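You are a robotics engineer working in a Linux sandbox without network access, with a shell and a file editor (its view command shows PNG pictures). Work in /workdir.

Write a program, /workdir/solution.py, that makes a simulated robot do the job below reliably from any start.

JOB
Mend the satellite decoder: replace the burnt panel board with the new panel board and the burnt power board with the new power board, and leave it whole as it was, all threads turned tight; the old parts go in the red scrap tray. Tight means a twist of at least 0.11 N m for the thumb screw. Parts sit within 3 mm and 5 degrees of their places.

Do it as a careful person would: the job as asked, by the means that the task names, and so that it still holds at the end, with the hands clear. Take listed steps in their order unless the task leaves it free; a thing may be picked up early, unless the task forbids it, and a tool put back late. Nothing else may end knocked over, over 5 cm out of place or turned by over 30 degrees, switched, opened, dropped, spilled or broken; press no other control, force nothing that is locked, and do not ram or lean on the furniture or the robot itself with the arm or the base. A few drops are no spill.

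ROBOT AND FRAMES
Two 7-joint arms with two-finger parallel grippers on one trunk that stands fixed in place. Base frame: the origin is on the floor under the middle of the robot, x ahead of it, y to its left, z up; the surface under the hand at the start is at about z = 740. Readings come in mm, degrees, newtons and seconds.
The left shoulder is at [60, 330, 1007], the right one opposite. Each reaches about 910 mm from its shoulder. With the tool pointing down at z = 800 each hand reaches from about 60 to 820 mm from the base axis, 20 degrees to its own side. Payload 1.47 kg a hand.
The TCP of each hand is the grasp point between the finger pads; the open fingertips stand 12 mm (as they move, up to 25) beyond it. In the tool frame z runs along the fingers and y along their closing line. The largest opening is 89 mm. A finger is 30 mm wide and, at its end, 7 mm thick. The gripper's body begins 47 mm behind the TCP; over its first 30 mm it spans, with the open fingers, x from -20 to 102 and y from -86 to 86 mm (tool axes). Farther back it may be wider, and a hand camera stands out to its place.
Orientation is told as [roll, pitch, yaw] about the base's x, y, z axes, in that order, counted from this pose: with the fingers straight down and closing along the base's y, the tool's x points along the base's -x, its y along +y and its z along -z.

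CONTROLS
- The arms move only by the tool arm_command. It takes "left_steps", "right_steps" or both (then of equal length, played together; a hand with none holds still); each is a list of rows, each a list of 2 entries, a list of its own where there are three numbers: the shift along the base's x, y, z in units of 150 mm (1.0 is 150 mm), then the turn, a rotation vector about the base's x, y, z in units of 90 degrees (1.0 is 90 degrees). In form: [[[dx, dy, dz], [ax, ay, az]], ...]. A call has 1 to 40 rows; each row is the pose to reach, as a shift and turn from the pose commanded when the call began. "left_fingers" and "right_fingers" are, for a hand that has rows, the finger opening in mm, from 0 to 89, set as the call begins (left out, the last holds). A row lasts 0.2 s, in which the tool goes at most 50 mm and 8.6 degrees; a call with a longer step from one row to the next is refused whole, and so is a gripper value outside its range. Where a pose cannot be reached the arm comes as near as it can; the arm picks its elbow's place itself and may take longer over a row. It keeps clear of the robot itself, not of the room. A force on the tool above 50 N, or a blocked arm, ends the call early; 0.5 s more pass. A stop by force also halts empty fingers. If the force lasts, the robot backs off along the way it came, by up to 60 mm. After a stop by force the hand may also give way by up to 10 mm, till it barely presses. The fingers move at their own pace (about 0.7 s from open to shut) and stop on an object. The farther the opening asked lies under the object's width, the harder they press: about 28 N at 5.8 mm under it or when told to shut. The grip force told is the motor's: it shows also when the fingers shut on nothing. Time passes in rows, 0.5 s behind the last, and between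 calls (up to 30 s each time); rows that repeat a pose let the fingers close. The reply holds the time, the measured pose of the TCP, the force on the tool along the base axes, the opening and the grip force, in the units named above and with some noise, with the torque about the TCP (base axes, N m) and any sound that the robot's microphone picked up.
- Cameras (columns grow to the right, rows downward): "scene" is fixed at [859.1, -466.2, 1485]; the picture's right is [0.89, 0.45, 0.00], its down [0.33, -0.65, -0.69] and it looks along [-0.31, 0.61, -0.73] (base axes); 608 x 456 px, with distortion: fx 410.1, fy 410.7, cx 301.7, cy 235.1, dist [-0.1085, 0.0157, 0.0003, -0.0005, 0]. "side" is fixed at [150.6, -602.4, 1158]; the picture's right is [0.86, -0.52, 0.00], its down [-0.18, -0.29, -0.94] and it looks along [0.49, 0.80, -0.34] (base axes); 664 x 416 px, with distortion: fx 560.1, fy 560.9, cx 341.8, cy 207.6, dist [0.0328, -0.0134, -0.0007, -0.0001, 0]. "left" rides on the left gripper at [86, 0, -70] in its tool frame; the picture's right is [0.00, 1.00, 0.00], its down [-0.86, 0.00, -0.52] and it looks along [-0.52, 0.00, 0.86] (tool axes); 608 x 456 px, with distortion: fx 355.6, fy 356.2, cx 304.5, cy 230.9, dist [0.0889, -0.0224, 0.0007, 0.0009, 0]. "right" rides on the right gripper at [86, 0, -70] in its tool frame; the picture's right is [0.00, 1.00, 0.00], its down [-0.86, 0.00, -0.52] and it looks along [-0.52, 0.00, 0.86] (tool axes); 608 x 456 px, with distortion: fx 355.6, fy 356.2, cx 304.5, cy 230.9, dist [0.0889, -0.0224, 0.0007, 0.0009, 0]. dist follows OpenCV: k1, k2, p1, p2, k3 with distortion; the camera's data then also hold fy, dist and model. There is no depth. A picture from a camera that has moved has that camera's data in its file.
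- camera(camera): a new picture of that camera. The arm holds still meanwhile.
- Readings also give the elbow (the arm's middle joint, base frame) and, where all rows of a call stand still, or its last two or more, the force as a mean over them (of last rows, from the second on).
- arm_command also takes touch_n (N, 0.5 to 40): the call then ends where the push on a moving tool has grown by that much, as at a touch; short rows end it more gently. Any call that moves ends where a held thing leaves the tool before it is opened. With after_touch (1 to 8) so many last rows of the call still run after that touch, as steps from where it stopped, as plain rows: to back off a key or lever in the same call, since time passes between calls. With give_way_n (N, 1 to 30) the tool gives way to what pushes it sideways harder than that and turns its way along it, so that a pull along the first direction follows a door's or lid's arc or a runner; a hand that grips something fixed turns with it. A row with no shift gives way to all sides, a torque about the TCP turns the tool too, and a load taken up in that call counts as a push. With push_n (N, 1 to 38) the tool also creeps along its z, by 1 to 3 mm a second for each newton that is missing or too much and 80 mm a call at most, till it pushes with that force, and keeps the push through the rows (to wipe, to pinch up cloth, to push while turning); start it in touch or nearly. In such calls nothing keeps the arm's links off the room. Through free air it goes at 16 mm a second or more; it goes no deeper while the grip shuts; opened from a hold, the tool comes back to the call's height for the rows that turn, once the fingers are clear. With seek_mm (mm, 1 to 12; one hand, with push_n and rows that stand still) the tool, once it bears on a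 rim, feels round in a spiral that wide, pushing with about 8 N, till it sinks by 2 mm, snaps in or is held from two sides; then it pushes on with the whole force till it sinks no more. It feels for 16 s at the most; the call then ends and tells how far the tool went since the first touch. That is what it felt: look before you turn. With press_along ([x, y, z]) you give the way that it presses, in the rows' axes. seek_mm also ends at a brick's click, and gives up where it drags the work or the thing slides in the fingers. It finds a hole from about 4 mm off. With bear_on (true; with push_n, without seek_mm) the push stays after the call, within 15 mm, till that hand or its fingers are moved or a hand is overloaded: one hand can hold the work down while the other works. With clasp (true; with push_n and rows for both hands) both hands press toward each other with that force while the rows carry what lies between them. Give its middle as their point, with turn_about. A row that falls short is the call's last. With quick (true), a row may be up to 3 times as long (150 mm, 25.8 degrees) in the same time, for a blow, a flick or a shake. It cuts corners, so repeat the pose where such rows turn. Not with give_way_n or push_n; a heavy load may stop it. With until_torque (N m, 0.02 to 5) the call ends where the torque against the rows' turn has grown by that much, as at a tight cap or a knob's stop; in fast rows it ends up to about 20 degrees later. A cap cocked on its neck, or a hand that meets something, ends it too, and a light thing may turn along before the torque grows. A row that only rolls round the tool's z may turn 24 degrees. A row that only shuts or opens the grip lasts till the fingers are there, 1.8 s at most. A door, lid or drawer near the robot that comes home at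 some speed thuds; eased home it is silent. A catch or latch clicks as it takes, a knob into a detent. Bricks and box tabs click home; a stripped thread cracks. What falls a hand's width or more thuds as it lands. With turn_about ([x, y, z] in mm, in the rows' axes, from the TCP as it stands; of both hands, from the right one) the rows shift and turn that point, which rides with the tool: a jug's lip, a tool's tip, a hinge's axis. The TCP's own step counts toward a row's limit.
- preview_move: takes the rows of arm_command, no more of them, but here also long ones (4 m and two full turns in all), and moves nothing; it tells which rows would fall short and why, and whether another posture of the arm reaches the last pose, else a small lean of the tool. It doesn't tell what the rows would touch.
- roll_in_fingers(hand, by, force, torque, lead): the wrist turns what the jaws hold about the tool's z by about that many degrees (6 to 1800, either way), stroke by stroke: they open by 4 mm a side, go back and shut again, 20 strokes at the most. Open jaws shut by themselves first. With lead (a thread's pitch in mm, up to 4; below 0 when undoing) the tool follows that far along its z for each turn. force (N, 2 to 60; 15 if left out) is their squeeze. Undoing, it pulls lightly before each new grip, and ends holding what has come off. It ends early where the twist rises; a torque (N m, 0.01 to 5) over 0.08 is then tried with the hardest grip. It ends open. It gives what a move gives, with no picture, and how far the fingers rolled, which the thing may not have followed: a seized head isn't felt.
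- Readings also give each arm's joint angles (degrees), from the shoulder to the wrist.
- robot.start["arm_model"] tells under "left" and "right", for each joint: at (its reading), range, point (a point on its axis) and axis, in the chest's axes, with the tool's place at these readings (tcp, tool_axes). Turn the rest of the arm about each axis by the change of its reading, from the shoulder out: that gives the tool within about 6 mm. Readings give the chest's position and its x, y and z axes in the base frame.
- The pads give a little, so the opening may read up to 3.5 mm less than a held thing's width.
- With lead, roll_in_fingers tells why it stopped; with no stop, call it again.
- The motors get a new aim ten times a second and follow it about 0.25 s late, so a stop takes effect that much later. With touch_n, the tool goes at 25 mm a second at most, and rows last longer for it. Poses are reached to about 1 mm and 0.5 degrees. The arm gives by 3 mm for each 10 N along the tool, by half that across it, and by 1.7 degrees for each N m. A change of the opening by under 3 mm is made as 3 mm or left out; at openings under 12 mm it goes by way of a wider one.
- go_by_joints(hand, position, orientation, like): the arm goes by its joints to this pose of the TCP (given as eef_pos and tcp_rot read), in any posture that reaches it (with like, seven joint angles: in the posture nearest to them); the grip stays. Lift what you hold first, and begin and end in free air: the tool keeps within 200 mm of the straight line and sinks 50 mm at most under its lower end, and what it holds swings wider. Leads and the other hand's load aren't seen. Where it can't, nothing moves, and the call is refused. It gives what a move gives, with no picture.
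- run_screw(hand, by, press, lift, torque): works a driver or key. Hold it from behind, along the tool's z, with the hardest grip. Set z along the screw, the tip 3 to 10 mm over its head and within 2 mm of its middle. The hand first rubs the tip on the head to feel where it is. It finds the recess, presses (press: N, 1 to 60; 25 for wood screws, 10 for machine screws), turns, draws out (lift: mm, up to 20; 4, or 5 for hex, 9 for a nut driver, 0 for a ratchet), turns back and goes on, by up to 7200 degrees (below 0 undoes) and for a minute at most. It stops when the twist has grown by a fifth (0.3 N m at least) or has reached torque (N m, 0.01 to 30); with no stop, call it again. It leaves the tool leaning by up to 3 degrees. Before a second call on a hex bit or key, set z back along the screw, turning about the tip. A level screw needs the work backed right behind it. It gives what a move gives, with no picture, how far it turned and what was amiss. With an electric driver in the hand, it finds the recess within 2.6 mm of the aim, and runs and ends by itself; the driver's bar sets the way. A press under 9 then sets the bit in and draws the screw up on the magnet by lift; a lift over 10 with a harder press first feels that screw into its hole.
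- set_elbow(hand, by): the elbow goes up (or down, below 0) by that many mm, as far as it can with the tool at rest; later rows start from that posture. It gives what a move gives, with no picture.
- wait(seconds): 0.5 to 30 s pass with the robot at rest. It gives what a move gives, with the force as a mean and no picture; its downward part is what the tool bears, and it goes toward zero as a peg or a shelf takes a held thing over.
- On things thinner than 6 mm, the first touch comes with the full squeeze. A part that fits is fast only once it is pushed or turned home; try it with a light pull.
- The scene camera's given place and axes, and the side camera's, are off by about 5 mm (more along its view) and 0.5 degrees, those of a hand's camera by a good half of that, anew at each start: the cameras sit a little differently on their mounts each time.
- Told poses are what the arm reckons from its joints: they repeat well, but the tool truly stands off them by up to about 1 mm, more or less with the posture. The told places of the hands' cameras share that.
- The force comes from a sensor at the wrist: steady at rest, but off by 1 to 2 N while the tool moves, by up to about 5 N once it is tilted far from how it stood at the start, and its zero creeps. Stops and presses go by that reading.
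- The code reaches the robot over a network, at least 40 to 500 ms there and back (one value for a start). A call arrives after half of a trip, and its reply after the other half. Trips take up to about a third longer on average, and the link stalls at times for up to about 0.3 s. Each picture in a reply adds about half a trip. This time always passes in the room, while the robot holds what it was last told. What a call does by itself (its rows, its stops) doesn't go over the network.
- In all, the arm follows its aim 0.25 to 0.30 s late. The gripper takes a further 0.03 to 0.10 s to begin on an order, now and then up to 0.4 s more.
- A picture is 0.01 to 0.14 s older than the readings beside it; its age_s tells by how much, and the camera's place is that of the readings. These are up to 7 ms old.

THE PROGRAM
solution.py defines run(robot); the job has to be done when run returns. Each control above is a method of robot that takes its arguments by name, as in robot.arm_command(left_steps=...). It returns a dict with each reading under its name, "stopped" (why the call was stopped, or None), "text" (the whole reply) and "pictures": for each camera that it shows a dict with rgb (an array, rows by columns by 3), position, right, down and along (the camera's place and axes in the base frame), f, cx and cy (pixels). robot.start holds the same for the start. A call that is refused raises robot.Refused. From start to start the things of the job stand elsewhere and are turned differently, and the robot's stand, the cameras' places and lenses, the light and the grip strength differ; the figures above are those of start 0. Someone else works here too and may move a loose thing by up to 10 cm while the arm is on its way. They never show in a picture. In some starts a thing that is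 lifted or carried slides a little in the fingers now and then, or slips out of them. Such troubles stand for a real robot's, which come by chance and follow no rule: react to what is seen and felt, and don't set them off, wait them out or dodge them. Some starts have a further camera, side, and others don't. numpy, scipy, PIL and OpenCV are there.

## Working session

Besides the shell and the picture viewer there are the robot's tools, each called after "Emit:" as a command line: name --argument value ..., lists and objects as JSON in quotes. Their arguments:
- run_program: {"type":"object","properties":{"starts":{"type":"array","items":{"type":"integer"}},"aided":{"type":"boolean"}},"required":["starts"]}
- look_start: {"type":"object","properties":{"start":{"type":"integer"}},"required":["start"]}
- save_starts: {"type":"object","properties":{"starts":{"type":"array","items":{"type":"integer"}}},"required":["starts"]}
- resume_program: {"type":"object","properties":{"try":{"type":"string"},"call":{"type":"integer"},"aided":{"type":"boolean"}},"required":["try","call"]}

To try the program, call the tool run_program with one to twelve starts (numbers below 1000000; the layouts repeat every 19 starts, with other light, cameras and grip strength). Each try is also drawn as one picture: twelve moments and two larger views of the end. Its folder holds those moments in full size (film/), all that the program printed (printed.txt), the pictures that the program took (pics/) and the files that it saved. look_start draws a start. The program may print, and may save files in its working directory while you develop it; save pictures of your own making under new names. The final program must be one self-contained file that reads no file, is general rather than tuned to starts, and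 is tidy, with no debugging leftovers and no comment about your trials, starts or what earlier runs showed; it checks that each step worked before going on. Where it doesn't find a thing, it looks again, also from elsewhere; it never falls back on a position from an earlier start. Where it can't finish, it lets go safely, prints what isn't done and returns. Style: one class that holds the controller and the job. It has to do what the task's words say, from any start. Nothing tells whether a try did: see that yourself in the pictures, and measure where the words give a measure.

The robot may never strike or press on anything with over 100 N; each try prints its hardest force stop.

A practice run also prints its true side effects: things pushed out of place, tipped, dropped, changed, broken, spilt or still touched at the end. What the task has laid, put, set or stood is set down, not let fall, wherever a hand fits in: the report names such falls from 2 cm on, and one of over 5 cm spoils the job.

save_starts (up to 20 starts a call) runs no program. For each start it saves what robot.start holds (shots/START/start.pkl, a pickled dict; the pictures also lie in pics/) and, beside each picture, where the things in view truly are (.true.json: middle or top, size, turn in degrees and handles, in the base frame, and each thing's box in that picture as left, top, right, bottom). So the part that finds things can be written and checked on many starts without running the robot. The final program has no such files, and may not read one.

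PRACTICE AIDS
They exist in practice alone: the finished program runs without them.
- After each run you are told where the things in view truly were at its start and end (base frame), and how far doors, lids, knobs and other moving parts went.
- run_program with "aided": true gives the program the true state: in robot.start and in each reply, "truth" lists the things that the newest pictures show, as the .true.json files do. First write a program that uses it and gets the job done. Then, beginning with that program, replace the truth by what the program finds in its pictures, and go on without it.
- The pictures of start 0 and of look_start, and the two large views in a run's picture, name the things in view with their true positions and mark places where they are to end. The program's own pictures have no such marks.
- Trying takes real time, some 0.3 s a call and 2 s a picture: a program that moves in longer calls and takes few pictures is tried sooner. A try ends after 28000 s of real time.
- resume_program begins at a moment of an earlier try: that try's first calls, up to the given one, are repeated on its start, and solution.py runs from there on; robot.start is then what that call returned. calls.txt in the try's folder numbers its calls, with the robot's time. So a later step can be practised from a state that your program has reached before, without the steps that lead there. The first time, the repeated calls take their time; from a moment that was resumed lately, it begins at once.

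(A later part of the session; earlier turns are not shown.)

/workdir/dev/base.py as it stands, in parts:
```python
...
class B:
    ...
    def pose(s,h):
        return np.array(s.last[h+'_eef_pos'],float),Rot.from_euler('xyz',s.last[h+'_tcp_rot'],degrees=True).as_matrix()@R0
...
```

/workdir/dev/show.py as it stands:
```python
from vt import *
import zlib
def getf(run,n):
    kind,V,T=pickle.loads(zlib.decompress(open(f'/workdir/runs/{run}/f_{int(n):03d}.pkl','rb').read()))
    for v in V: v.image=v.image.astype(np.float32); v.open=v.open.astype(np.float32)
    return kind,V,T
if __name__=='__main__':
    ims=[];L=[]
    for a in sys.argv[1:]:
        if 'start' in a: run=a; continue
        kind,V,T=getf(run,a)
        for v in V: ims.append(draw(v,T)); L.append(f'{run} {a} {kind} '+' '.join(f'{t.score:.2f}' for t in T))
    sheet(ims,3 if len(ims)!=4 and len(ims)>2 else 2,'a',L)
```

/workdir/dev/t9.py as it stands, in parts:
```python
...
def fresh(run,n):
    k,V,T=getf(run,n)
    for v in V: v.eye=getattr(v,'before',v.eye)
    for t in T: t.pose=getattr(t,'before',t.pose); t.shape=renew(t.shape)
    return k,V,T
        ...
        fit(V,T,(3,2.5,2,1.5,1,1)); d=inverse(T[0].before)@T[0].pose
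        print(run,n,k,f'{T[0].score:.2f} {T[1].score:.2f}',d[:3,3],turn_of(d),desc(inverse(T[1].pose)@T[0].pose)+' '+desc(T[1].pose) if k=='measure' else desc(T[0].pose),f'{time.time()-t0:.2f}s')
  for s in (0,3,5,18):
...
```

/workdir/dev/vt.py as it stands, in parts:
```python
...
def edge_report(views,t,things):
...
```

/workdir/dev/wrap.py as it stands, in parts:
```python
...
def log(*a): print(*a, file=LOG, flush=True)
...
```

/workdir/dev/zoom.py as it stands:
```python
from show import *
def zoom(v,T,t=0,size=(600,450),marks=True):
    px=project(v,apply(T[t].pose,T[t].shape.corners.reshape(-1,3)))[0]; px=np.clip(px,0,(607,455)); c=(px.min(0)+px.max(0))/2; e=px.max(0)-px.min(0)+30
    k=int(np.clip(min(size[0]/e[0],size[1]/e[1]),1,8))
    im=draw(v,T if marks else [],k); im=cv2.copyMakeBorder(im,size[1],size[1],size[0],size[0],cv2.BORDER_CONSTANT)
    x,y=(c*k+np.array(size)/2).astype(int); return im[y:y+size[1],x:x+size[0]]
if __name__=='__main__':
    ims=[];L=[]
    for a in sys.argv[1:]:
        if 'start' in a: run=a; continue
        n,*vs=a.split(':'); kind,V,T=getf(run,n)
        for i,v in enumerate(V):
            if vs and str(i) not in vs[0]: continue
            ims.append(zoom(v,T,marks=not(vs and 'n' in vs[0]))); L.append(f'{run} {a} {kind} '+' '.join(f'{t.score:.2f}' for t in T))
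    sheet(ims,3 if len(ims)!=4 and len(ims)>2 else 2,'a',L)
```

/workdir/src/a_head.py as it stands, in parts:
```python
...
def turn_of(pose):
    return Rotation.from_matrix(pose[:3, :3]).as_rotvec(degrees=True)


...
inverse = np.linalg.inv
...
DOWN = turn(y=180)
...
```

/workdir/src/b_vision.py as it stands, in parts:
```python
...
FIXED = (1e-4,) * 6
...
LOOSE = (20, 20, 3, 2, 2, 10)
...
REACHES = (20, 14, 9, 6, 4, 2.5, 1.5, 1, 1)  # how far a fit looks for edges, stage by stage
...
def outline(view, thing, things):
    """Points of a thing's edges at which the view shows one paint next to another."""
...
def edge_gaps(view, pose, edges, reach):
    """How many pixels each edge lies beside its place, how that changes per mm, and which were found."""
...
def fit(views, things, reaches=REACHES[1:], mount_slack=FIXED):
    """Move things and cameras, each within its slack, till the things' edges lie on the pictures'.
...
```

```bash
cd /workdir && cat > dev/lg <<'E'
#!/bin/bash
# lg RUN_startS FROM TO [exclude regex]
awk -v a=$2 -v b=$3 '{ if ($1 ~ /^[0-9]+$/) n=$1; if (n>=a && n<=b) print }' /workdir/runs/$1/log.txt | grep -vE " pic |${4:-XXXX}" | sed -E 's/[a-z_]+>([a-z_]+>[a-z_]+ )/\1/; s/\.0([,)])/\1/g; s/  +/ /g' | cut -c1-${W:-170}
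E
chmod +x dev/lg; dev/lg 018_start1 158 280 "T (thumb|burnt|decoder)|rise>|park>|look>"
```

```text
158 t364 seat>carry r 403.0 -21.8 850.2 | 0 0 -90 F 0.3 0.2 -0.1 Tz -0.01 w 2.6 24 q 12 -46 
 T new panel board [(400, -21, 817, -90, 1)]
 T new panel board [(400, -21, 817, -90, 0)]
 fit measure 1.00 [403. -20.8 817.3] yaw -90.1 tilt [0.1 0.1] moved [-1.5 -0. 0.9] [ 0. 0.1 -0. ]
 fit measure 0.95 [449.3 -21.7 739.9] yaw -89.9 tilt [-0.1 0. ] moved [-0.1 -0.1 -0.2] [-0.1 0. 0. ]
 rel [ -1.1 -46.4 77.2] yaw -0.2 tilt [0.3 0.1]
163 t372 seat>move r 403.1 -23.4 822.7 | 0 0 -90 F 0.4 0.2 0.0 Tz 0.0 w 2.6 24 q 12 -46 
 T new panel board [(400, -23, 790, -90, 0)]
 fit measure 0.99 [402.9 -22.2 790.5] yaw -90.0 tilt [ 0. -0.4] moved [ 0.3 -0.1 0.4] [ 0.1 -0.3 0.2]
 fit measure 0.93 [449.1 -21.9 739.9] yaw -89.9 tilt [-0.2 0. ] moved [ 0.2 -0.2 -0. ] [-0.1 -0. -0. ]
 rel [ 0.3 -46.3 50.4] yaw -0.0 tilt [ 0.2 -0.5]
166 t377 seat>lower r 404.2 -23.2 798.5 | 0 0 -90 F 0.0 -0.1 1.0 Tz 0.01 w 2.6 25 q 11 -46 TOUCH
 T new panel board [(401, -22, 766, -90, 1)]
167 t378 let_go>set_fingers r 404.3 -23.2 798.5 | 0 0 -90 F 0.0 0.1 0.3 Tz 0.0 w 12.8 0 q 11 -46 
 T new panel board [(400, -22, 765, -90, 3)]
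 fit measure 0.77 [402. -22.1 765.7] yaw -89.8 tilt [ 0.9 -0.6] moved [ 0.4 -1.9 -0.6] [ 1.1 -0.7 0.1]
 fit measure 0.93 [449. -22. 740.1] yaw -89.9 tilt [-0.2 0.1] moved [ 0.1 -0.1 0.2] [-0. 0. 0.]
 rel [ -0. -47.1 25.4] yaw 0.1 tilt [ 1.1 -0.6]
===== put the link plug back 170
 recognise link plug 3 0.95 0.00 [ 496.9 -239.3 740.5] yaw -89.9 tilt [21. 0.]
175 t394 pick>travel r 437.0 -239.8 889.6 | 0 21 180 F 0.9 0.1 -0.5 Tz -0.01 w 89.0 0 q 1 25 
 fit confirm 1.00 [ 497.8 -240.3 740.4] yaw -90.0 tilt [21. 0.] moved [ 1. 0.8 -0.5] [ 0. -0. -0.1]
177 t396 pick>move r 472.7 -239.7 803.2 | 0 21 180 F 0.7 -0.1 -0.4 Tz 0.0 w 35.5 0 q 4 46 
178 t399 pick>feel r 482.2 -240.5 773.7 | 0 21 -180 F 0.9 0.1 -0.3 Tz -0.01 w 35.5 0 q -6 67 
179 t400 take_hold>set_fingers r 482.2 -240.4 773.6 | 0 21 -180 F 0.9 0.1 -0.2 Tz -0.01 w 24.0 28 q -6 67 
 T link plug [(482, -241, 745, -90, 21)]
180 t402 lift>move r 482.3 -240.6 835.6 | 0 21 -180 F 0.8 0.1 -0.8 Tz -0.01 w 24.0 28 q 9 32 
 T link plug [(482, -241, 807, -90, 21)]
181 t404 seat>carry r 425.9 -61.5 838.0 | 0 0 -180 F 0.4 0.0 -0.3 Tz -0.01 w 24.0 29 q 21 39 
 T link plug [(415, -62, 812, -90, 1)]
 T link plug [(416, -62, 812, -90, 1)]
 fit measure 1.00 [428.7 -62. 801.3] yaw -89.9 tilt [-1.1 0. ] moved [-0. 0.7 -0.5] [-0.9 0. 0. ]
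 fit measure 0.85 [449.5 -22.3 739.5] yaw -90.0 tilt [-0.3 0.1] moved [ 0.3 0.6 -0.6] [-0.1 0.1 -0.1]
 rel [ 39.5 -21.1 61.8] yaw 0.1 tilt [-0.8 -0.1]
185 t411 seat>move r 425.3 -62.7 813.5 | 0 0 -180 F 0.4 0.3 -0.1 Tz 0.0 w 24.0 28 q 20 41 
 T link plug [(415, -63, 787, -90, 0)]
 fit measure 1.00 [427.6 -62.5 776.8] yaw -89.9 tilt [-0.5 0.3] moved [-0. -0.7 -0.2] [-0.1 -0. -0. ]
 fit measure 0.80 [449.7 -22.6 739.5] yaw -90.0 tilt [-0.3 0.2] moved [0.3 0.2 0. ] [-0. 0.1 -0.1]
 rel [ 39.8 -22.3 37.3] yaw 0.1 tilt [-0.2 0.1]
188 t414 seat>lower r 427.1 -61.9 805.7 | 0 1 -180 F 0.0 0.3 1.8 Tz 0.0 w 24.0 29 q 20 41 TOUCH
 T link plug [(417, -62, 779, -90, 0)]
189 t417 seat>lower r 426.7 -62.0 799.1 | 0 0 -180 F -0.1 -0.4 1.7 Tz -0.02 w 24.0 28 q 20 42 TOUCH heard: snap
 T new panel board [(400, -22, 765, -90, 2)]
 T link plug [(416, -62, 773, -90, 0)]
190 t418 let_go>set_fingers r 427.6 -62.5 799.0 | 0 0 -180 F 0.3 0.1 -0.1 Tz 0.0 w 35.8 0 q 19 42 
 fit measure 1.00 [428.1 -62.3 761.7] yaw -90.1 tilt [-1.1 0.6] moved [ 0.5 -0.9 -0.6] [-0.6 0.3 -0.2]
 fit measure 0.94 [449.1 -22.7 739.2] yaw -90.0 tilt [-0.3 0. ] moved [ 0.1 -0.6 -0.3] [ 0. -0.2 0. ]
 rel [ 39.6 -21.2 22.4] yaw -0.1 tilt [-0.8 0.5]
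===== put the burnt power board in the tray 193
195 t430 pick>travel r 467.8 32.4 893.0 | 0 0 0 F 0.2 0.2 -0.2 Tz -0.01 w 35.8 0 q 3 -138 
 fit confirm 0.95 [448.4 -22.7 739.2] yaw -90.2 tilt [-0.3 0.1] moved [ 0. -0.7 -0.1] [ 0. 0. -0.2]
197 t432 pick>move r 467.6 32.1 825.2 | 0 0 0 F 0.4 0.1 -0.2 Tz 0.0 w 35.8 0 q 4 -137 
198 t435 pick>feel r 466.7 31.6 793.4 | 0 0 0 F 0.3 0.0 -0.2 Tz 0.0 w 35.8 0 q 2 -138 
199 t436 take_hold>set_fingers r 466.6 31.8 793.6 | 0 0 0 F 0.3 0.6 0.0 Tz -0.01 w 24.0 28 q 2 -138 
 T new panel board [(400, -23, 765, -90, 2)]
200 t438 take_out>move r 466.7 31.7 805.5 | 0 0 0 F 0.1 0.2 -0.7 Tz -0.01 w 24.0 27 q 2 -138 
201 t440 lift>move r 466.6 31.8 842.3 | 0 0 0 F 0.2 0.4 -0.9 Tz -0.01 w 24.0 28 q 3 -137 
202 t444 scrap>carry r 679.7 -280.9 842.1 | 0 0 0 F 0.4 0.0 -0.5 Tz 0.0 w 24.0 28 q 0 -175 
204 t445 set_down>move r 679.9 -281.2 819.2 | 0 0 0 F 0.2 0.2 -0.5 Tz 0.0 w 24.0 28 q 0 -175 
205 t448 set_down>lower r 680.5 -280.3 783.8 | 0 0 0 F 0.4 0.1 -0.1 Tz -0.01 w 24.0 28 q 7 -172 TOUCH
206 t449 let_go>set_fingers r 679.8 -281.3 783.7 | 0 0 0 F 0.4 0.1 -0.3 Tz 0.0 w 35.8 0 q 7 -172 
 recognise scrap tray 3 0.87 0.00 [ 650.9 -260. 740. ] yaw 89.9 tilt [0. 0.]
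===== fit the new power board 210
 recognise new power board 3 0.91 0.32 [623.5 410.5 740. ] yaw -3.3 tilt [ 0. -0.]
214 t462 pick>travel l 623.3 410.8 889.9 | 0 0 87 F 0.4 -0.2 0.5 Tz 0.0 w 88.3 0 q -1 -102 
 fit confirm 0.91 [623.8 410. 740.2] yaw -3.6 tilt [ 0. -0.] moved [ 0.4 -0.5 0.2] [ 0. -0. -0.3]
216 t464 pick>move l 623.3 409.5 812.3 | 0 0 86 F 0.0 -0.1 0.4 Tz -0.01 w 36.5 0 q -1 -102 
217 t466 pick>feel l 624.6 409.7 780.0 | 0 0 87 F -0.2 -0.1 0.1 Tz 0.0 w 36.5 0 q -1 -102 
218 t468 take_hold>set_fingers l 624.7 409.8 780.2 | 0 0 87 F 0.3 0.0 0.5 Tz 0.0 w 24.0 28 q -1 -102 
 T new power board [(625, 410, 752, -3, 0)]
219 t470 lift>move l 624.3 409.8 842.6 | 0 0 87 F 0.3 -0.8 0.2 Tz 0.0 w 24.0 29 q 0 -101 
 T new power board [(625, 410, 814, -3, 0)]
220 t473 seat>carry l 467.2 32.5 841.8 | 0 0 0 F -0.1 -0.3 -0.3 Tz 0.01 w 24.0 28 q 26 -137 
 T new power board [(467, 32, 813, -90, 1)]
 fit measure 0.84 [466.1 33.3 801.6] yaw -90.2 tilt [-0.7 0.2] moved [-0.6 -0.8 -0.1] [-0.3 -0. -0.1]
 fit measure 0.95 [448.6 -21.6 739.4] yaw -90.1 tilt [-0.1 0.1] moved [-1.1 0.2 0.3] [0.1 0. 0.1]
 rel [-55. 17.2 62.1] yaw -0.1 tilt [-0.5 0.1]
224 t481 seat>move l 467.0 32.9 807.1 | 0 0 0 F 0.6 -0.2 0.1 Tz 0.0 w 24.0 28 q 25 -134 
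 T new power board [(467, 33, 779, -90, 0)]
 fit measure 0.98 [465.8 33.5 768. ] yaw -90.1 tilt [-0.3 0.1] moved [-0.1 -0.4 1. ] [-0. 0.2 0.1]
 fit measure 0.95 [448.6 -22. 739.5] yaw -90.1 tilt [-0.1 0.2] moved [0.4 0. 0.1] [ 0.1 0.1 -0. ]
 rel [-55.6 17. 28.4] yaw 0.0 tilt [-0.2 -0.1]
227 t484 seat>lower l 468.4 31.9 800.1 | 0 0 0 F -0.1 -0.3 -0.2 Tz 0.0 w 24.0 28 q 24 -134 TOUCH
 T new power board [(468, 32, 772, -90, 0)]
228 t485 seat>move l 468.1 31.9 811.6 | 0 0 0 F 0.2 -0.5 -0.2 Tz 0.0 w 24.0 28 q 25 -134 
 T new power board [(468, 32, 783, -90, 0)]
229 t486 seat>move l 467.7 32.0 806.2 | 0 0 0 F 0.4 -0.5 0.1 Tz 0.01 w 24.0 27 q 25 -134 
 T new power board [(468, 32, 778, -90, 0)]
 fit measure 0.99 [466.9 32.8 766.9] yaw -90.2 tilt [-0.1 0.4] moved [-0.1 0.2 -0.3] [-0.1 0.2 0.1]
 fit measure 0.94 [448.8 -22.1 739.3] yaw -90.1 tilt [0. 0.2] moved [ 0.1 0.1 -0.2] [0.1 0. 0. ]
 rel [-55.1 18. 27.4] yaw -0.1 tilt [-0.1 0.2]
232 t489 seat>lower l 468.1 32.2 794.5 | 0 0 0 F -0.1 -0.2 0.7 Tz 0.01 w 24.0 28 q 24 -134 TOUCH
 T new power board [(468, 32, 766, -90, 0)]
233 t490 let_go>set_fingers l 468.1 32.2 794.5 | 0 0 0 F 0.1 -0.2 0.3 Tz 0.01 w 35.8 0 q 24 -134 
 fit measure 0.94 [467.8 33. 755.2] yaw -90.7 tilt [0.3 0.1] moved [-0.1 0.5 0.1] [ 0.4 -0.2 -0.5]
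 fit measure 0.97 [449. -21.6 739.4] yaw -90.2 tilt [-0. 0.2] moved [-0.5 0.2 0.1] [-0. 0.1 -0.1]
 rel [-54.7 18.6 15.6] yaw -0.5 tilt [ 0.3 -0.1]
===== put the cover back 236
 recognise cover 3 1.00 0.25 [ 345.5 -329.7 730. ] yaw -89.9 tilt [ 0. -0.]
240 t505 pick>travel r 346.1 -329.6 903.4 | 0 0 -90 F 0.1 0.1 -0.4 Tz -0.01 w 89.0 0 q -1 -89 
 fit confirm 0.99 [ 345.7 -329.4 730.1] yaw -89.9 tilt [0. 0.1] moved [-0.3 0.2 0.1] [ 0. 0.1 -0. ]
242 t507 pick>move r 344.7 -329.4 835.1 | 0 0 -90 F 0.4 0.1 -0.3 Tz -0.02 w 64.0 0 q -2 -89 
243 t510 pick>feel r 345.8 -329.9 802.7 | 0 0 -90 F 0.4 0.1 -0.2 Tz -0.01 w 64.0 0 q -2 -90 
244 t511 take_hold>set_fingers r 345.8 -330.0 802.7 | 0 0 -90 F -2.0 0.6 4.5 Tz 0.09 w 40.0 28 q -3 -90 
245 t513 lift>move r 345.7 -330.3 866.2 | 0 0 -90 F 0.3 -0.1 -3.0 Tz -0.02 w 40.0 28 q -3 -90 
 T vented cover [(348, -329, 828, -90, 0)]
246 t516 seat>carry r 449.3 -21.8 865.2 | 0 0 -90 F -0.1 -0.1 -2.8 Tz -0.02 w 40.0 28 q 19 -47 
 T vented cover [(452, -21, 827, -91, 0)]
 fit measure 0.69 [449.2 -20.1 793.1] yaw -90.8 tilt [-0.5 -0.2] moved [-1. -0.6 1. ] [-0.6 -0.4 -0.3]
 fit measure 0.78 [444.3 -24.4 739.5] yaw -90.2 tilt [-0. 0.2] moved [ 2.8 -4.6 0.1] [ 0. -0. 0.]
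 rel [-4.5 4.8 53.6] yaw -0.6 tilt [-0.5 -0.4]
251 t525 seat>move r 444.8 -26.6 855.9 | 1 0 -90 F 0.3 0.2 -3.1 Tz -0.01 w 40.0 28 q 19 -48 
 T vented cover [(447, -26, 818, -90, 1)]
 fit measure 0.70 [445.1 -25.7 783.5] yaw -90.4 tilt [ 0.2 -0.1] moved [ 0.7 0. -0.4] [ 0.1 -0.2 -0.1]
 fit measure 0.74 [448.2 -22.7 740. ] yaw -89.9 tilt [0. 0.1] moved [-1.7 3.8 0.5] [ 0.1 -0.1 0.2]
 rel [ 2.9 -3. 43.5] yaw -0.5 tilt [ 0.1 -0.3]
254 t528 seat>lower r 448.5 -22.9 847.4 | 0 1 -89 F 0.5 -0.1 -2.9 Tz 0.0 w 40.0 28 q 19 -48 TOUCH
 T new panel board [(400, -22, 765, -90, 2)]
 T vented cover [(451, -22, 809, -89, 1)]
255 t530 seat>move r 448.5 -23.5 860.8 | 0 1 -89 F 0.0 0.0 -2.8 Tz -0.01 w 40.0 28 q 19 -49 
 T vented cover [(451, -22, 823, -89, 1)]
256 t531 seat>move r 448.1 -24.6 856.7 | 1 1 -90 F 0.0 0.1 -3.1 Tz -0.01 w 40.0 28 q 19 -48 
 T vented cover [(450, -24, 819, -90, 1)]
 T vented cover [(450, -23, 819, -90, 1)]
 T vented cover [(451, -23, 819, -90, 1)]
 fit measure 0.79 [448.2 -23.1 784.4] yaw -90.1 tilt [0. 0.7] moved [-0.2 -0.1 0.1] [-0. 0.5 -0.1]
 fit measure 0.73 [448. -23.3 740.1] yaw -89.6 tilt [0. 0.1] moved [ 0.6 -0.2 0.1] [ 0. -0. 0.3]
 rel [-0.3 0.2 44.3] yaw -0.5 tilt [-0. 0.6]
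259 t534 seat>lower r 448.6 -23.6 847.3 | 1 0 -89 F -0.2 0.0 -2.0 Tz 0.01 w 40.0 28 q 19 -48 TOUCH
 T vented cover [(451, -23, 809, -89, 1)]
260 t535 seat>move r 448.5 -23.9 861.6 | 1 0 -89 F 0.2 0.1 -2.8 Tz -0.01 w 40.0 28 q 19 -48 
 T vented cover [(451, -23, 824, -89, 1)]
261 t536 seat>move r 448.3 -24.5 856.4 | 1 0 -89 F 0.3 -0.1 -2.9 Tz -0.01 w 40.0 28 q 19 -48 
 T vented cover [(451, -24, 818, -89, 1)]
 T vented cover [(451, -24, 819, -89, 1)]
 fit measure 0.72 [448.8 -22.9 784.3] yaw -89.4 tilt [0.3 0.8] moved [-1. 0.1 0.2] [0.1 0.8 0.2]
 fit measure 0.73 [448.4 -22.7 740.2] yaw -89.5 tilt [0.1 0.1] moved [-0.7 0.4 0.1] [ 0. -0. 0.1]
 rel [ 0.2 0.4 44.1] yaw 0.1 tilt [0.2 0.7]
264 t540 seat>lower r 449.5 -23.1 848.0 | 0 -1 -89 F 0.1 0.2 -2.7 Tz -0.01 w 40.0 28 q 19 -47 TOUCH
 T vented cover [(452, -23, 810, -89, 1)]
265 t541 seat>move r 449.6 -23.2 861.4 | 0 -1 -89 F 0.3 0.2 -3.0 Tz -0.02 w 40.0 28 q 19 -47 
 T vented cover [(452, -23, 823, -89, 1)]
266 t542 seat>move r 447.9 -23.8 856.3 | 0 -1 -89 F 0.0 0.1 -2.9 Tz -0.01 w 40.0 28 q 19 -47 
 T vented cover [(450, -23, 818, -89, 1)]
 fit measure 0.73 [448.2 -22.9 783.9] yaw -89.4 tilt [0.4 0.3] moved [-0. 0.2 -0.3] [0.4 0.1 0. ]
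 fit measure 0.71 [449.1 -22.5 740.4] yaw -89.7 tilt [0.1 0.1] moved [-0.2 0.7 0.1] [ 0. -0. -0.2]
 rel [ 0.4 -0.8 43.6] yaw 0.4 tilt [0.3 0.3]
269 t548 seat>lower r 450.8 -21.7 813.1 | 0 -1 -90 F 0.2 0.2 -2.3 Tz -0.01 w 40.0 28 q 18 -44 TOUCH
 T new panel board [(400, -23, 765, -90, 2)]
 T vented cover [(453, -22, 775, -90, 1)]
270 t549 let_go>set_fingers r 451.0 -21.6 813.3 | 0 -1 -90 F 0.2 0.1 -0.2 Tz -0.01 w 63.7 0 q 18 -44 
 T vented cover [(453, -21, 773, -90, 1)]
 fit measure 1.00 [450.9 -20.4 739.8] yaw -90.1 tilt [0.6 0.4] moved [-1.1 0.2 -0.9] [ 0.6 0.6 -0.2]
 fit measure 0.96 [449.3 -24.2 740.2] yaw -90.0 tilt [0.1 0. ] moved [ 1.7 0.3 -0.2] [ 0. -0. -0.3]
 rel [-3.7 1.6 -0.4] yaw -0.1 tilt [0.5 0.4]
!!!!! 273 RuntimeError('the cover does not sit right')
```

```bash
cd /workdir/dev && python show.py 018_start1 250 258 273; ./lg 018_start6 150 280 "T |rise>|park>|look>|pick>|move|set_fingers|fit measure 0.9|fit measure 1"
```

```text
150 t334 hand_over>travel r 375.4 93.9 900.9 | -45 0 150 F -0.7 -0.7 -0.3 Tz -0.03 w 88.8 0 q 3 -38 
154 t338 hand_over>feel r 406.9 147.0 836.6 | -45 -2 148 F -0.2 -0.5 0.5 Tz 0.01 w 23.7 0 q -5 -47 
160 t351 seat>carry r 405.9 -77.2 850.4 | 0 0 90 F -0.4 -0.1 -0.1 Tz -0.01 w 2.4 25 q 26 -40 
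 rel [ 0.1 -45.9 75.8] yaw 0.1 tilt [-0.2 -0.1]
 rel [ 0.4 -45.8 49.9] yaw 0.1 tilt [ 0.2 -0.8]
168 t362 seat>lower r 405.9 -76.7 800.2 | 0 -1 90 F -0.5 -0.6 0.9 Tz -0.01 w 2.4 25 q 28 -36 TOUCH
 rel [ -0.2 -46.8 26.5] yaw -0.3 tilt [ 1.6 -0. ]
===== put the link plug back 172
 recognise link plug 3 0.91 0.00 [ 496.5 -256.1 740.5] yaw -89.7 tilt [21. -0.]
183 t389 seat>carry r 428.8 -118.1 838.7 | 0 0 180 F -0.5 -0.6 0.3 Tz -0.01 w 23.9 28 q 20 31 
 rel [ 40.3 -21.4 63.5] yaw -0.2 tilt [-1.4 -0. ]
 rel [ 39.5 -21.7 37.6] yaw -0.2 tilt [0.5 0.2]
190 t398 seat>lower r 429.7 -118.1 804.4 | 0 1 180 F -0.7 -0.2 1.1 Tz -0.01 w 23.9 29 q 19 34 TOUCH
191 t400 seat>lower r 429.5 -117.4 798.0 | 0 1 180 F -0.3 1.4 0.7 Tz 0.0 w 23.9 28 q 19 35 TOUCH heard: snap
 rel [ 39.8 -20.7 22.9] yaw -0.8 tilt [-0.8 0.5]
===== put the burnt power board in the tray 195
204 t425 scrap>carry r 680.1 -282.6 841.7 | 0 0 0 F -0.2 -0.3 -0.2 Tz -0.01 w 23.9 28 q 0 -175 
207 t429 set_down>lower r 680.8 -282.9 784.6 | 0 0 0 F -0.9 -0.9 0.5 Tz -0.02 w 23.9 28 q 8 -172 TOUCH
 recognise scrap tray 3 0.84 0.00 [ 652. -260.4 740. ] yaw 89.8 tilt [0. 0.]
===== fit the new power board 212
 recognise new power board 3 0.88 0.43 [335.1 107.8 740. ] yaw 36.9 tilt [ 0. -0.]
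 recognise new power board 3 0.87 0.31 [335.8 108. 740. ] yaw 37.0 tilt [-0. -0.]
224 t454 seat>carry l 470.0 -22.8 842.0 | 0 0 0 F -0.3 -0.5 -0.7 Tz -0.01 w 23.9 28 q 8 -136 
 rel [-54.8 17.9 62.6] yaw 0.7 tilt [-0.1 -0.1]
 rel [-55.5 17.1 28.4] yaw -0.4 tilt [0.4 0.1]
231 t464 seat>lower l 470.5 -23.2 794.6 | 0 0 0 F -0.6 -0.2 0.3 Tz -0.02 w 23.9 28 q 8 -135 TOUCH
 rel [-54.6 18.7 15.6] yaw -0.0 tilt [ 0.4 -0.1]
===== put the cover back 235
 recognise cover 3 0.98 0.22 [ 344.6 -333.6 730. ] yaw -89.9 tilt [ 0. -0.]
245 t487 seat>carry r 450.1 -77.0 864.5 | 0 1 -90 F -1.0 -0.1 -2.2 Tz -0.01 w 40.0 28 q 17 -56 
 rel [-3.5 5.1 51.1] yaw -0.0 tilt [-0.6 -0. ]
 rel [ 2.6 -6.5 43.8] yaw -0.5 tilt [-0.4 -0.1]
253 t500 seat>lower r 451.5 -78.5 813.7 | 1 0 -90 F -0.4 -0.4 -1.7 Tz -0.02 w 40.0 28 q 16 -53 TOUCH
 rel [-3.4 1.2 -2. ] yaw 0.3 tilt [ 0.7 -0.6]
!!!!! 257 RuntimeError('the cover does not sit right')
```

View /workdir/v/a.png

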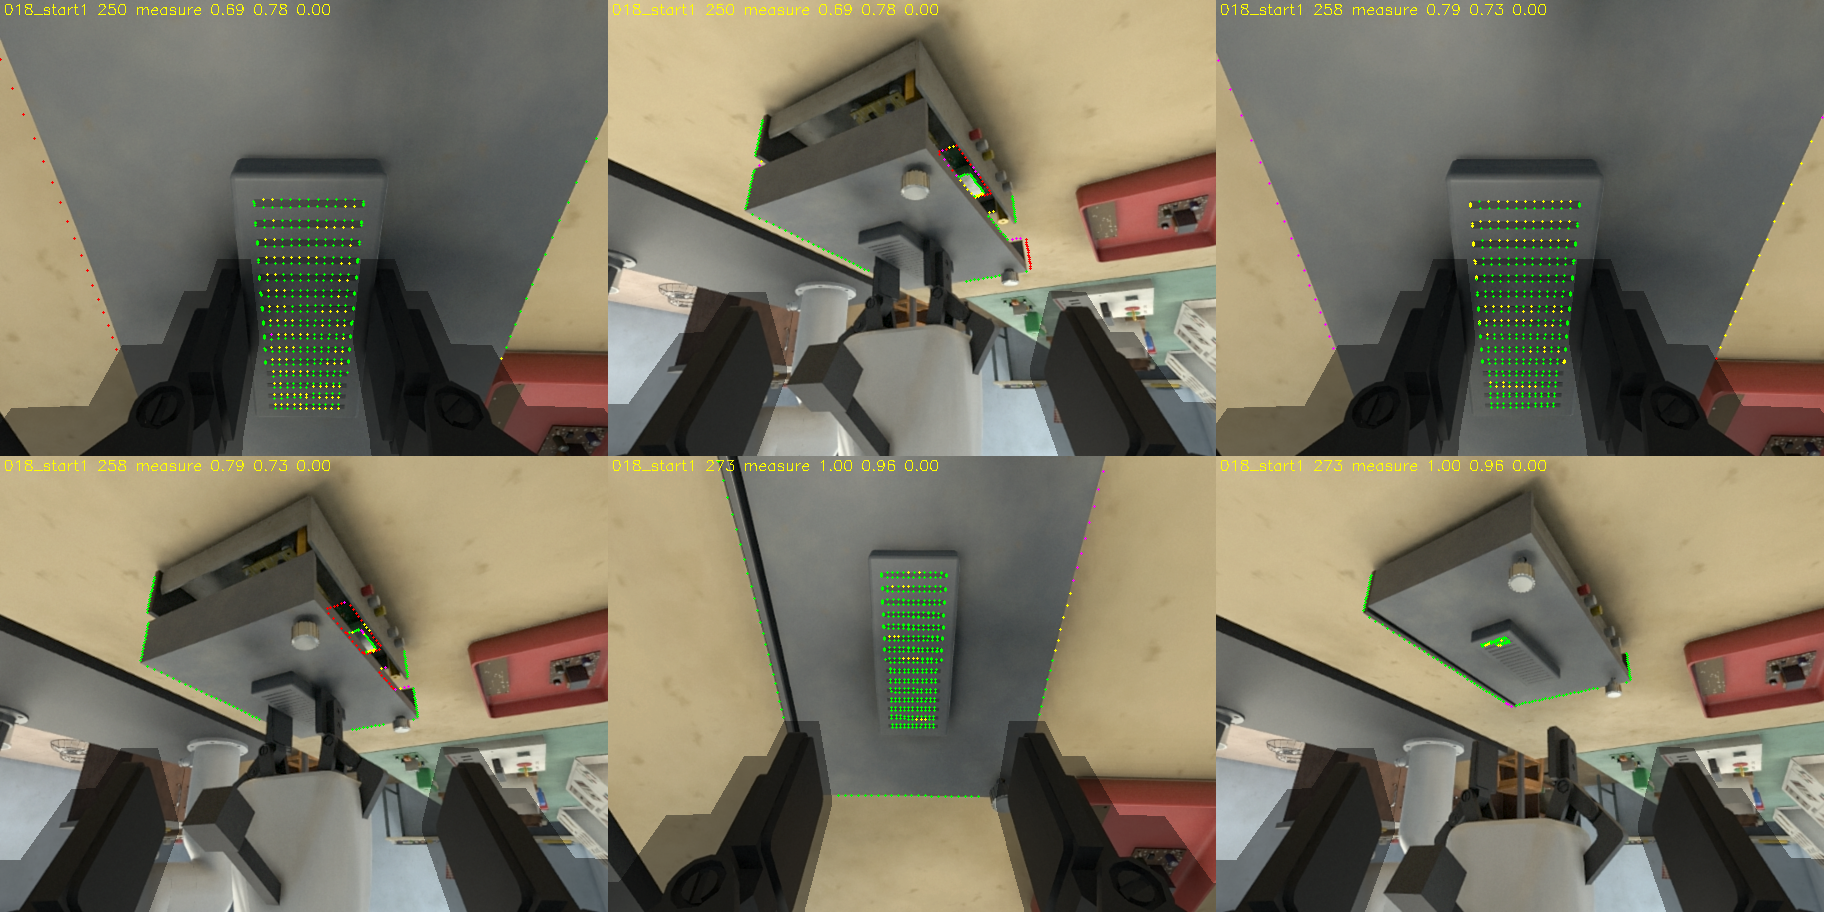

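```bash
cd /workdir/dev && ./lg 018_start2 138 280; echo; W=250 ./lg 018_start4 140 280 "T "; cat > t11.py <<'E'
from t9 import *
for run,ns in (('018_start1',(250,258,273)),('018_start6',(249,252))):
  for n in ns:
    k,V,T=fresh(run,n); T[0].slack=LOOSE; T[1].slack=FIXED; fit(V[:1],T,REACHES[2:]); d=inverse(T[2].pose)@T[0].pose
    print(run,n,f'{T[0].score:.2f}',d[:3,3],turn_of(d@DOWN))
edge_report(V[:1],T[0],T)
e=outline(V[0],T[0],T); g,s,f,_=edge_gaps(V[0],T[0].pose,e,1); s=s@T[0].pose[:3,:3]
for x in sorted(set(e.points[e.fine&(abs(e.ways[:,1])>.5),0].round(1))): m=e.fine&f&(abs(e.points[:,0]-x)<.05); print(x,np.median(g[m]/s[m,0]).round(2),end='; ')
for y in (-14,14): m=e.fine&f&(abs(e.points[:,1]-y)<.05); print(y,np.median(g[m]/s[m,1]).round(2),end='; ')
E
python t11.py
```

```text
138 t384 park>travel r 471.9 -391.9 1107.1 | 0 18 -45 F -0.3 -0.7 0.6 Tz -0.04 w 88.8 0 q -3 -148 
139 t386 look>travel l 695.0 140.2 896.2 | 0 0 60 F 0.6 -0.1 -0.2 Tz 0.0 w 0.0 23 q 0 -104 
140 t389 look>set_fingers l 694.8 139.8 895.4 | 0 0 60 F 0.6 -0.2 0.0 Tz 0.0 w 88.8 0 q 0 -104 
 recognise new panel board 4 1.00 0.23 [698.7 138.9 747.8] yaw -148.2 tilt [90. -0.]
142 t394 pick>travel l 660.4 115.0 890.4 | 0 0 32 F 0.7 0.1 -0.1 Tz 0.0 w 88.8 0 q -1 -129 
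 fit confirm 1.00 [698.6 138.9 747.7] yaw -148.2 tilt [90. -0.] moved [ 0.1 -0.1 0. ] [ 0. -0. 0.]
144 t397 pick>move l 660.0 115.3 797.9 | 0 0 32 F 0.6 -0.4 -0.1 Tz 0.0 w 41.6 0 q 0 -129 
145 t400 pick>feel l 660.8 115.1 767.8 | 0 0 32 F 0.9 -0.2 0.1 Tz 0.0 w 41.6 0 q 0 -128 
146 t402 take_hold>set_fingers l 660.6 115.2 767.6 | 0 0 32 F 0.9 -0.2 0.1 Tz 0.0 w 28.0 16 q 0 -128 
 T new panel board [(699, 138, 744, -149, 90)]
147 t404 lift>move l 661.3 115.1 829.0 | 0 0 32 F 0.9 0.0 0.2 Tz 0.0 w 28.0 16 q 1 -128 
 T new panel board [(700, 138, 806, -149, 90)]
148 t406 hand_over>carry l 608.7 121.2 828.1 | 12 0 54 F 0.5 -0.5 0.2 Tz 0.0 w 22.8 0 q -6 -105 stopped in row 4 (left hand): the held thing left the tool; the commanded 
 T new panel board [(667, 137, 744, -139, 90)]
!!!!! 148 RuntimeError('the left hand has no proper hold of the new panel board')

140 t388 look>set_fingers l 647.2 346.4 895.7 | 0 0 60 F -0.2 -0.4 0.0 Tz -0.01 w 88.7 0 q 1 -121 
 recognise new panel board 4 1.00 0.25 [647.1 347.8 747.8] yaw 19.6 tilt [90. 0.]
142 t393 pick>travel l 604.6 332.2 889.9 | 0 0 19 F 0.0 -0.4 -0.2 Tz -0.03 w 88.7 0 q 2 -160 
 fit confirm 1.00 [647.4 347.9 747.8] yaw 19.5 tilt [90. -0.] moved [0.3 0. 0. ] [-0. -0. 0.]
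144 t396 pick>move l 604.4 333.5 798.5 | 0 0 20 F -0.2 0.1 0.2 Tz -0.02 w 41.9 0 q 2 -160 
145 t399 pick>feel l 605.1 333.2 767.2 | 0 0 20 F -0.2 -0.2 -0.2 Tz -0.01 w 41.9 0 q 2 -159 
146 t400 take_hold>set_fingers l 605.2 333.2 767.5 | 0 0 20 F -0.2 -0.3 0.1 Tz -0.02 w 27.9 10 q 2 -159 
147 t403 lift>move l 605.4 332.9 829.2 | 0 0 20 F 0.0 -0.2 -0.4 Tz -0.03 w 27.9 11 q 3 -159 
148 t405 rise>move l 605.6 332.6 890.1 | 0 0 20 F 0.0 -0.2 -0.5 Tz -0.01 w 27.9 11 q 4 -159 
149 t412 carry>travel l 387.5 204.1 910.1 | -45 0 -30 F -0.4 -0.1 -0.1 Tz -0.03 w 27.9 11 q -2 130 
150 t414 carry>move l 387.2 203.7 826.5 | -45 0 -30 F -0.2 0.0 -0.1 Tz -0.04 w 27.9 11 q -2 121 
151 hand_over>travel REFUSED it found no way there; nothing moved
!!!!! 151 Refused('it found no way there; nothing moved')
018_start1 250 0.27 [ 0.22  0.33 72.33] [-0.25 -0.81  0.35]
018_start1 258 0.72 [ 0.44 -0.58 72.38] [ 0.49 -0.11  0.49]
018_start1 273 1.00 [  3.04  -1.37 149.44] [0.14 0.82 0.2 ]
018_start6 249 0.92 [-0.75  0.09 73.21] [ 0.46 -0.49  0.2 ]
018_start6 252 0.72 [-0.54  0.1  73.44] [ 0.67 -0.51  0.43]
('*', -70.0, 47.0) [ 0.    0.39 -0.04] 0:+0.35
('*', 74.0, 47.0) [ 0.   -0.02 -0.  ] 0:-0.01
-43.0 -0.11; -41.0 0.15; -37.0 -0.05; -35.0 0.05; -31.0 -0.09; -29.0 0.08; -25.0 -0.06; -23.0 0.15; -19.0 -0.07; -17.0 0.14; -13.0 -0.05; -11.0 0.19; -7.0 -0.16; -5.0 0.18; -1.0 -0.33; 1.0 0.2; 5.0 -0.16; 7.0 0.18; 11.0 -0.22; 13.0 0.23; 17.0 -0.34; 19.0 0.12; 23.0 -0.1; 25.0 0.14; 29.0 -0.26; 31.0 0.19; 35.0 -0.34; 37.0 0.16; 41.0 -0.36; 43.0 0.06; -14 -0.22; 14 0.11; 
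```

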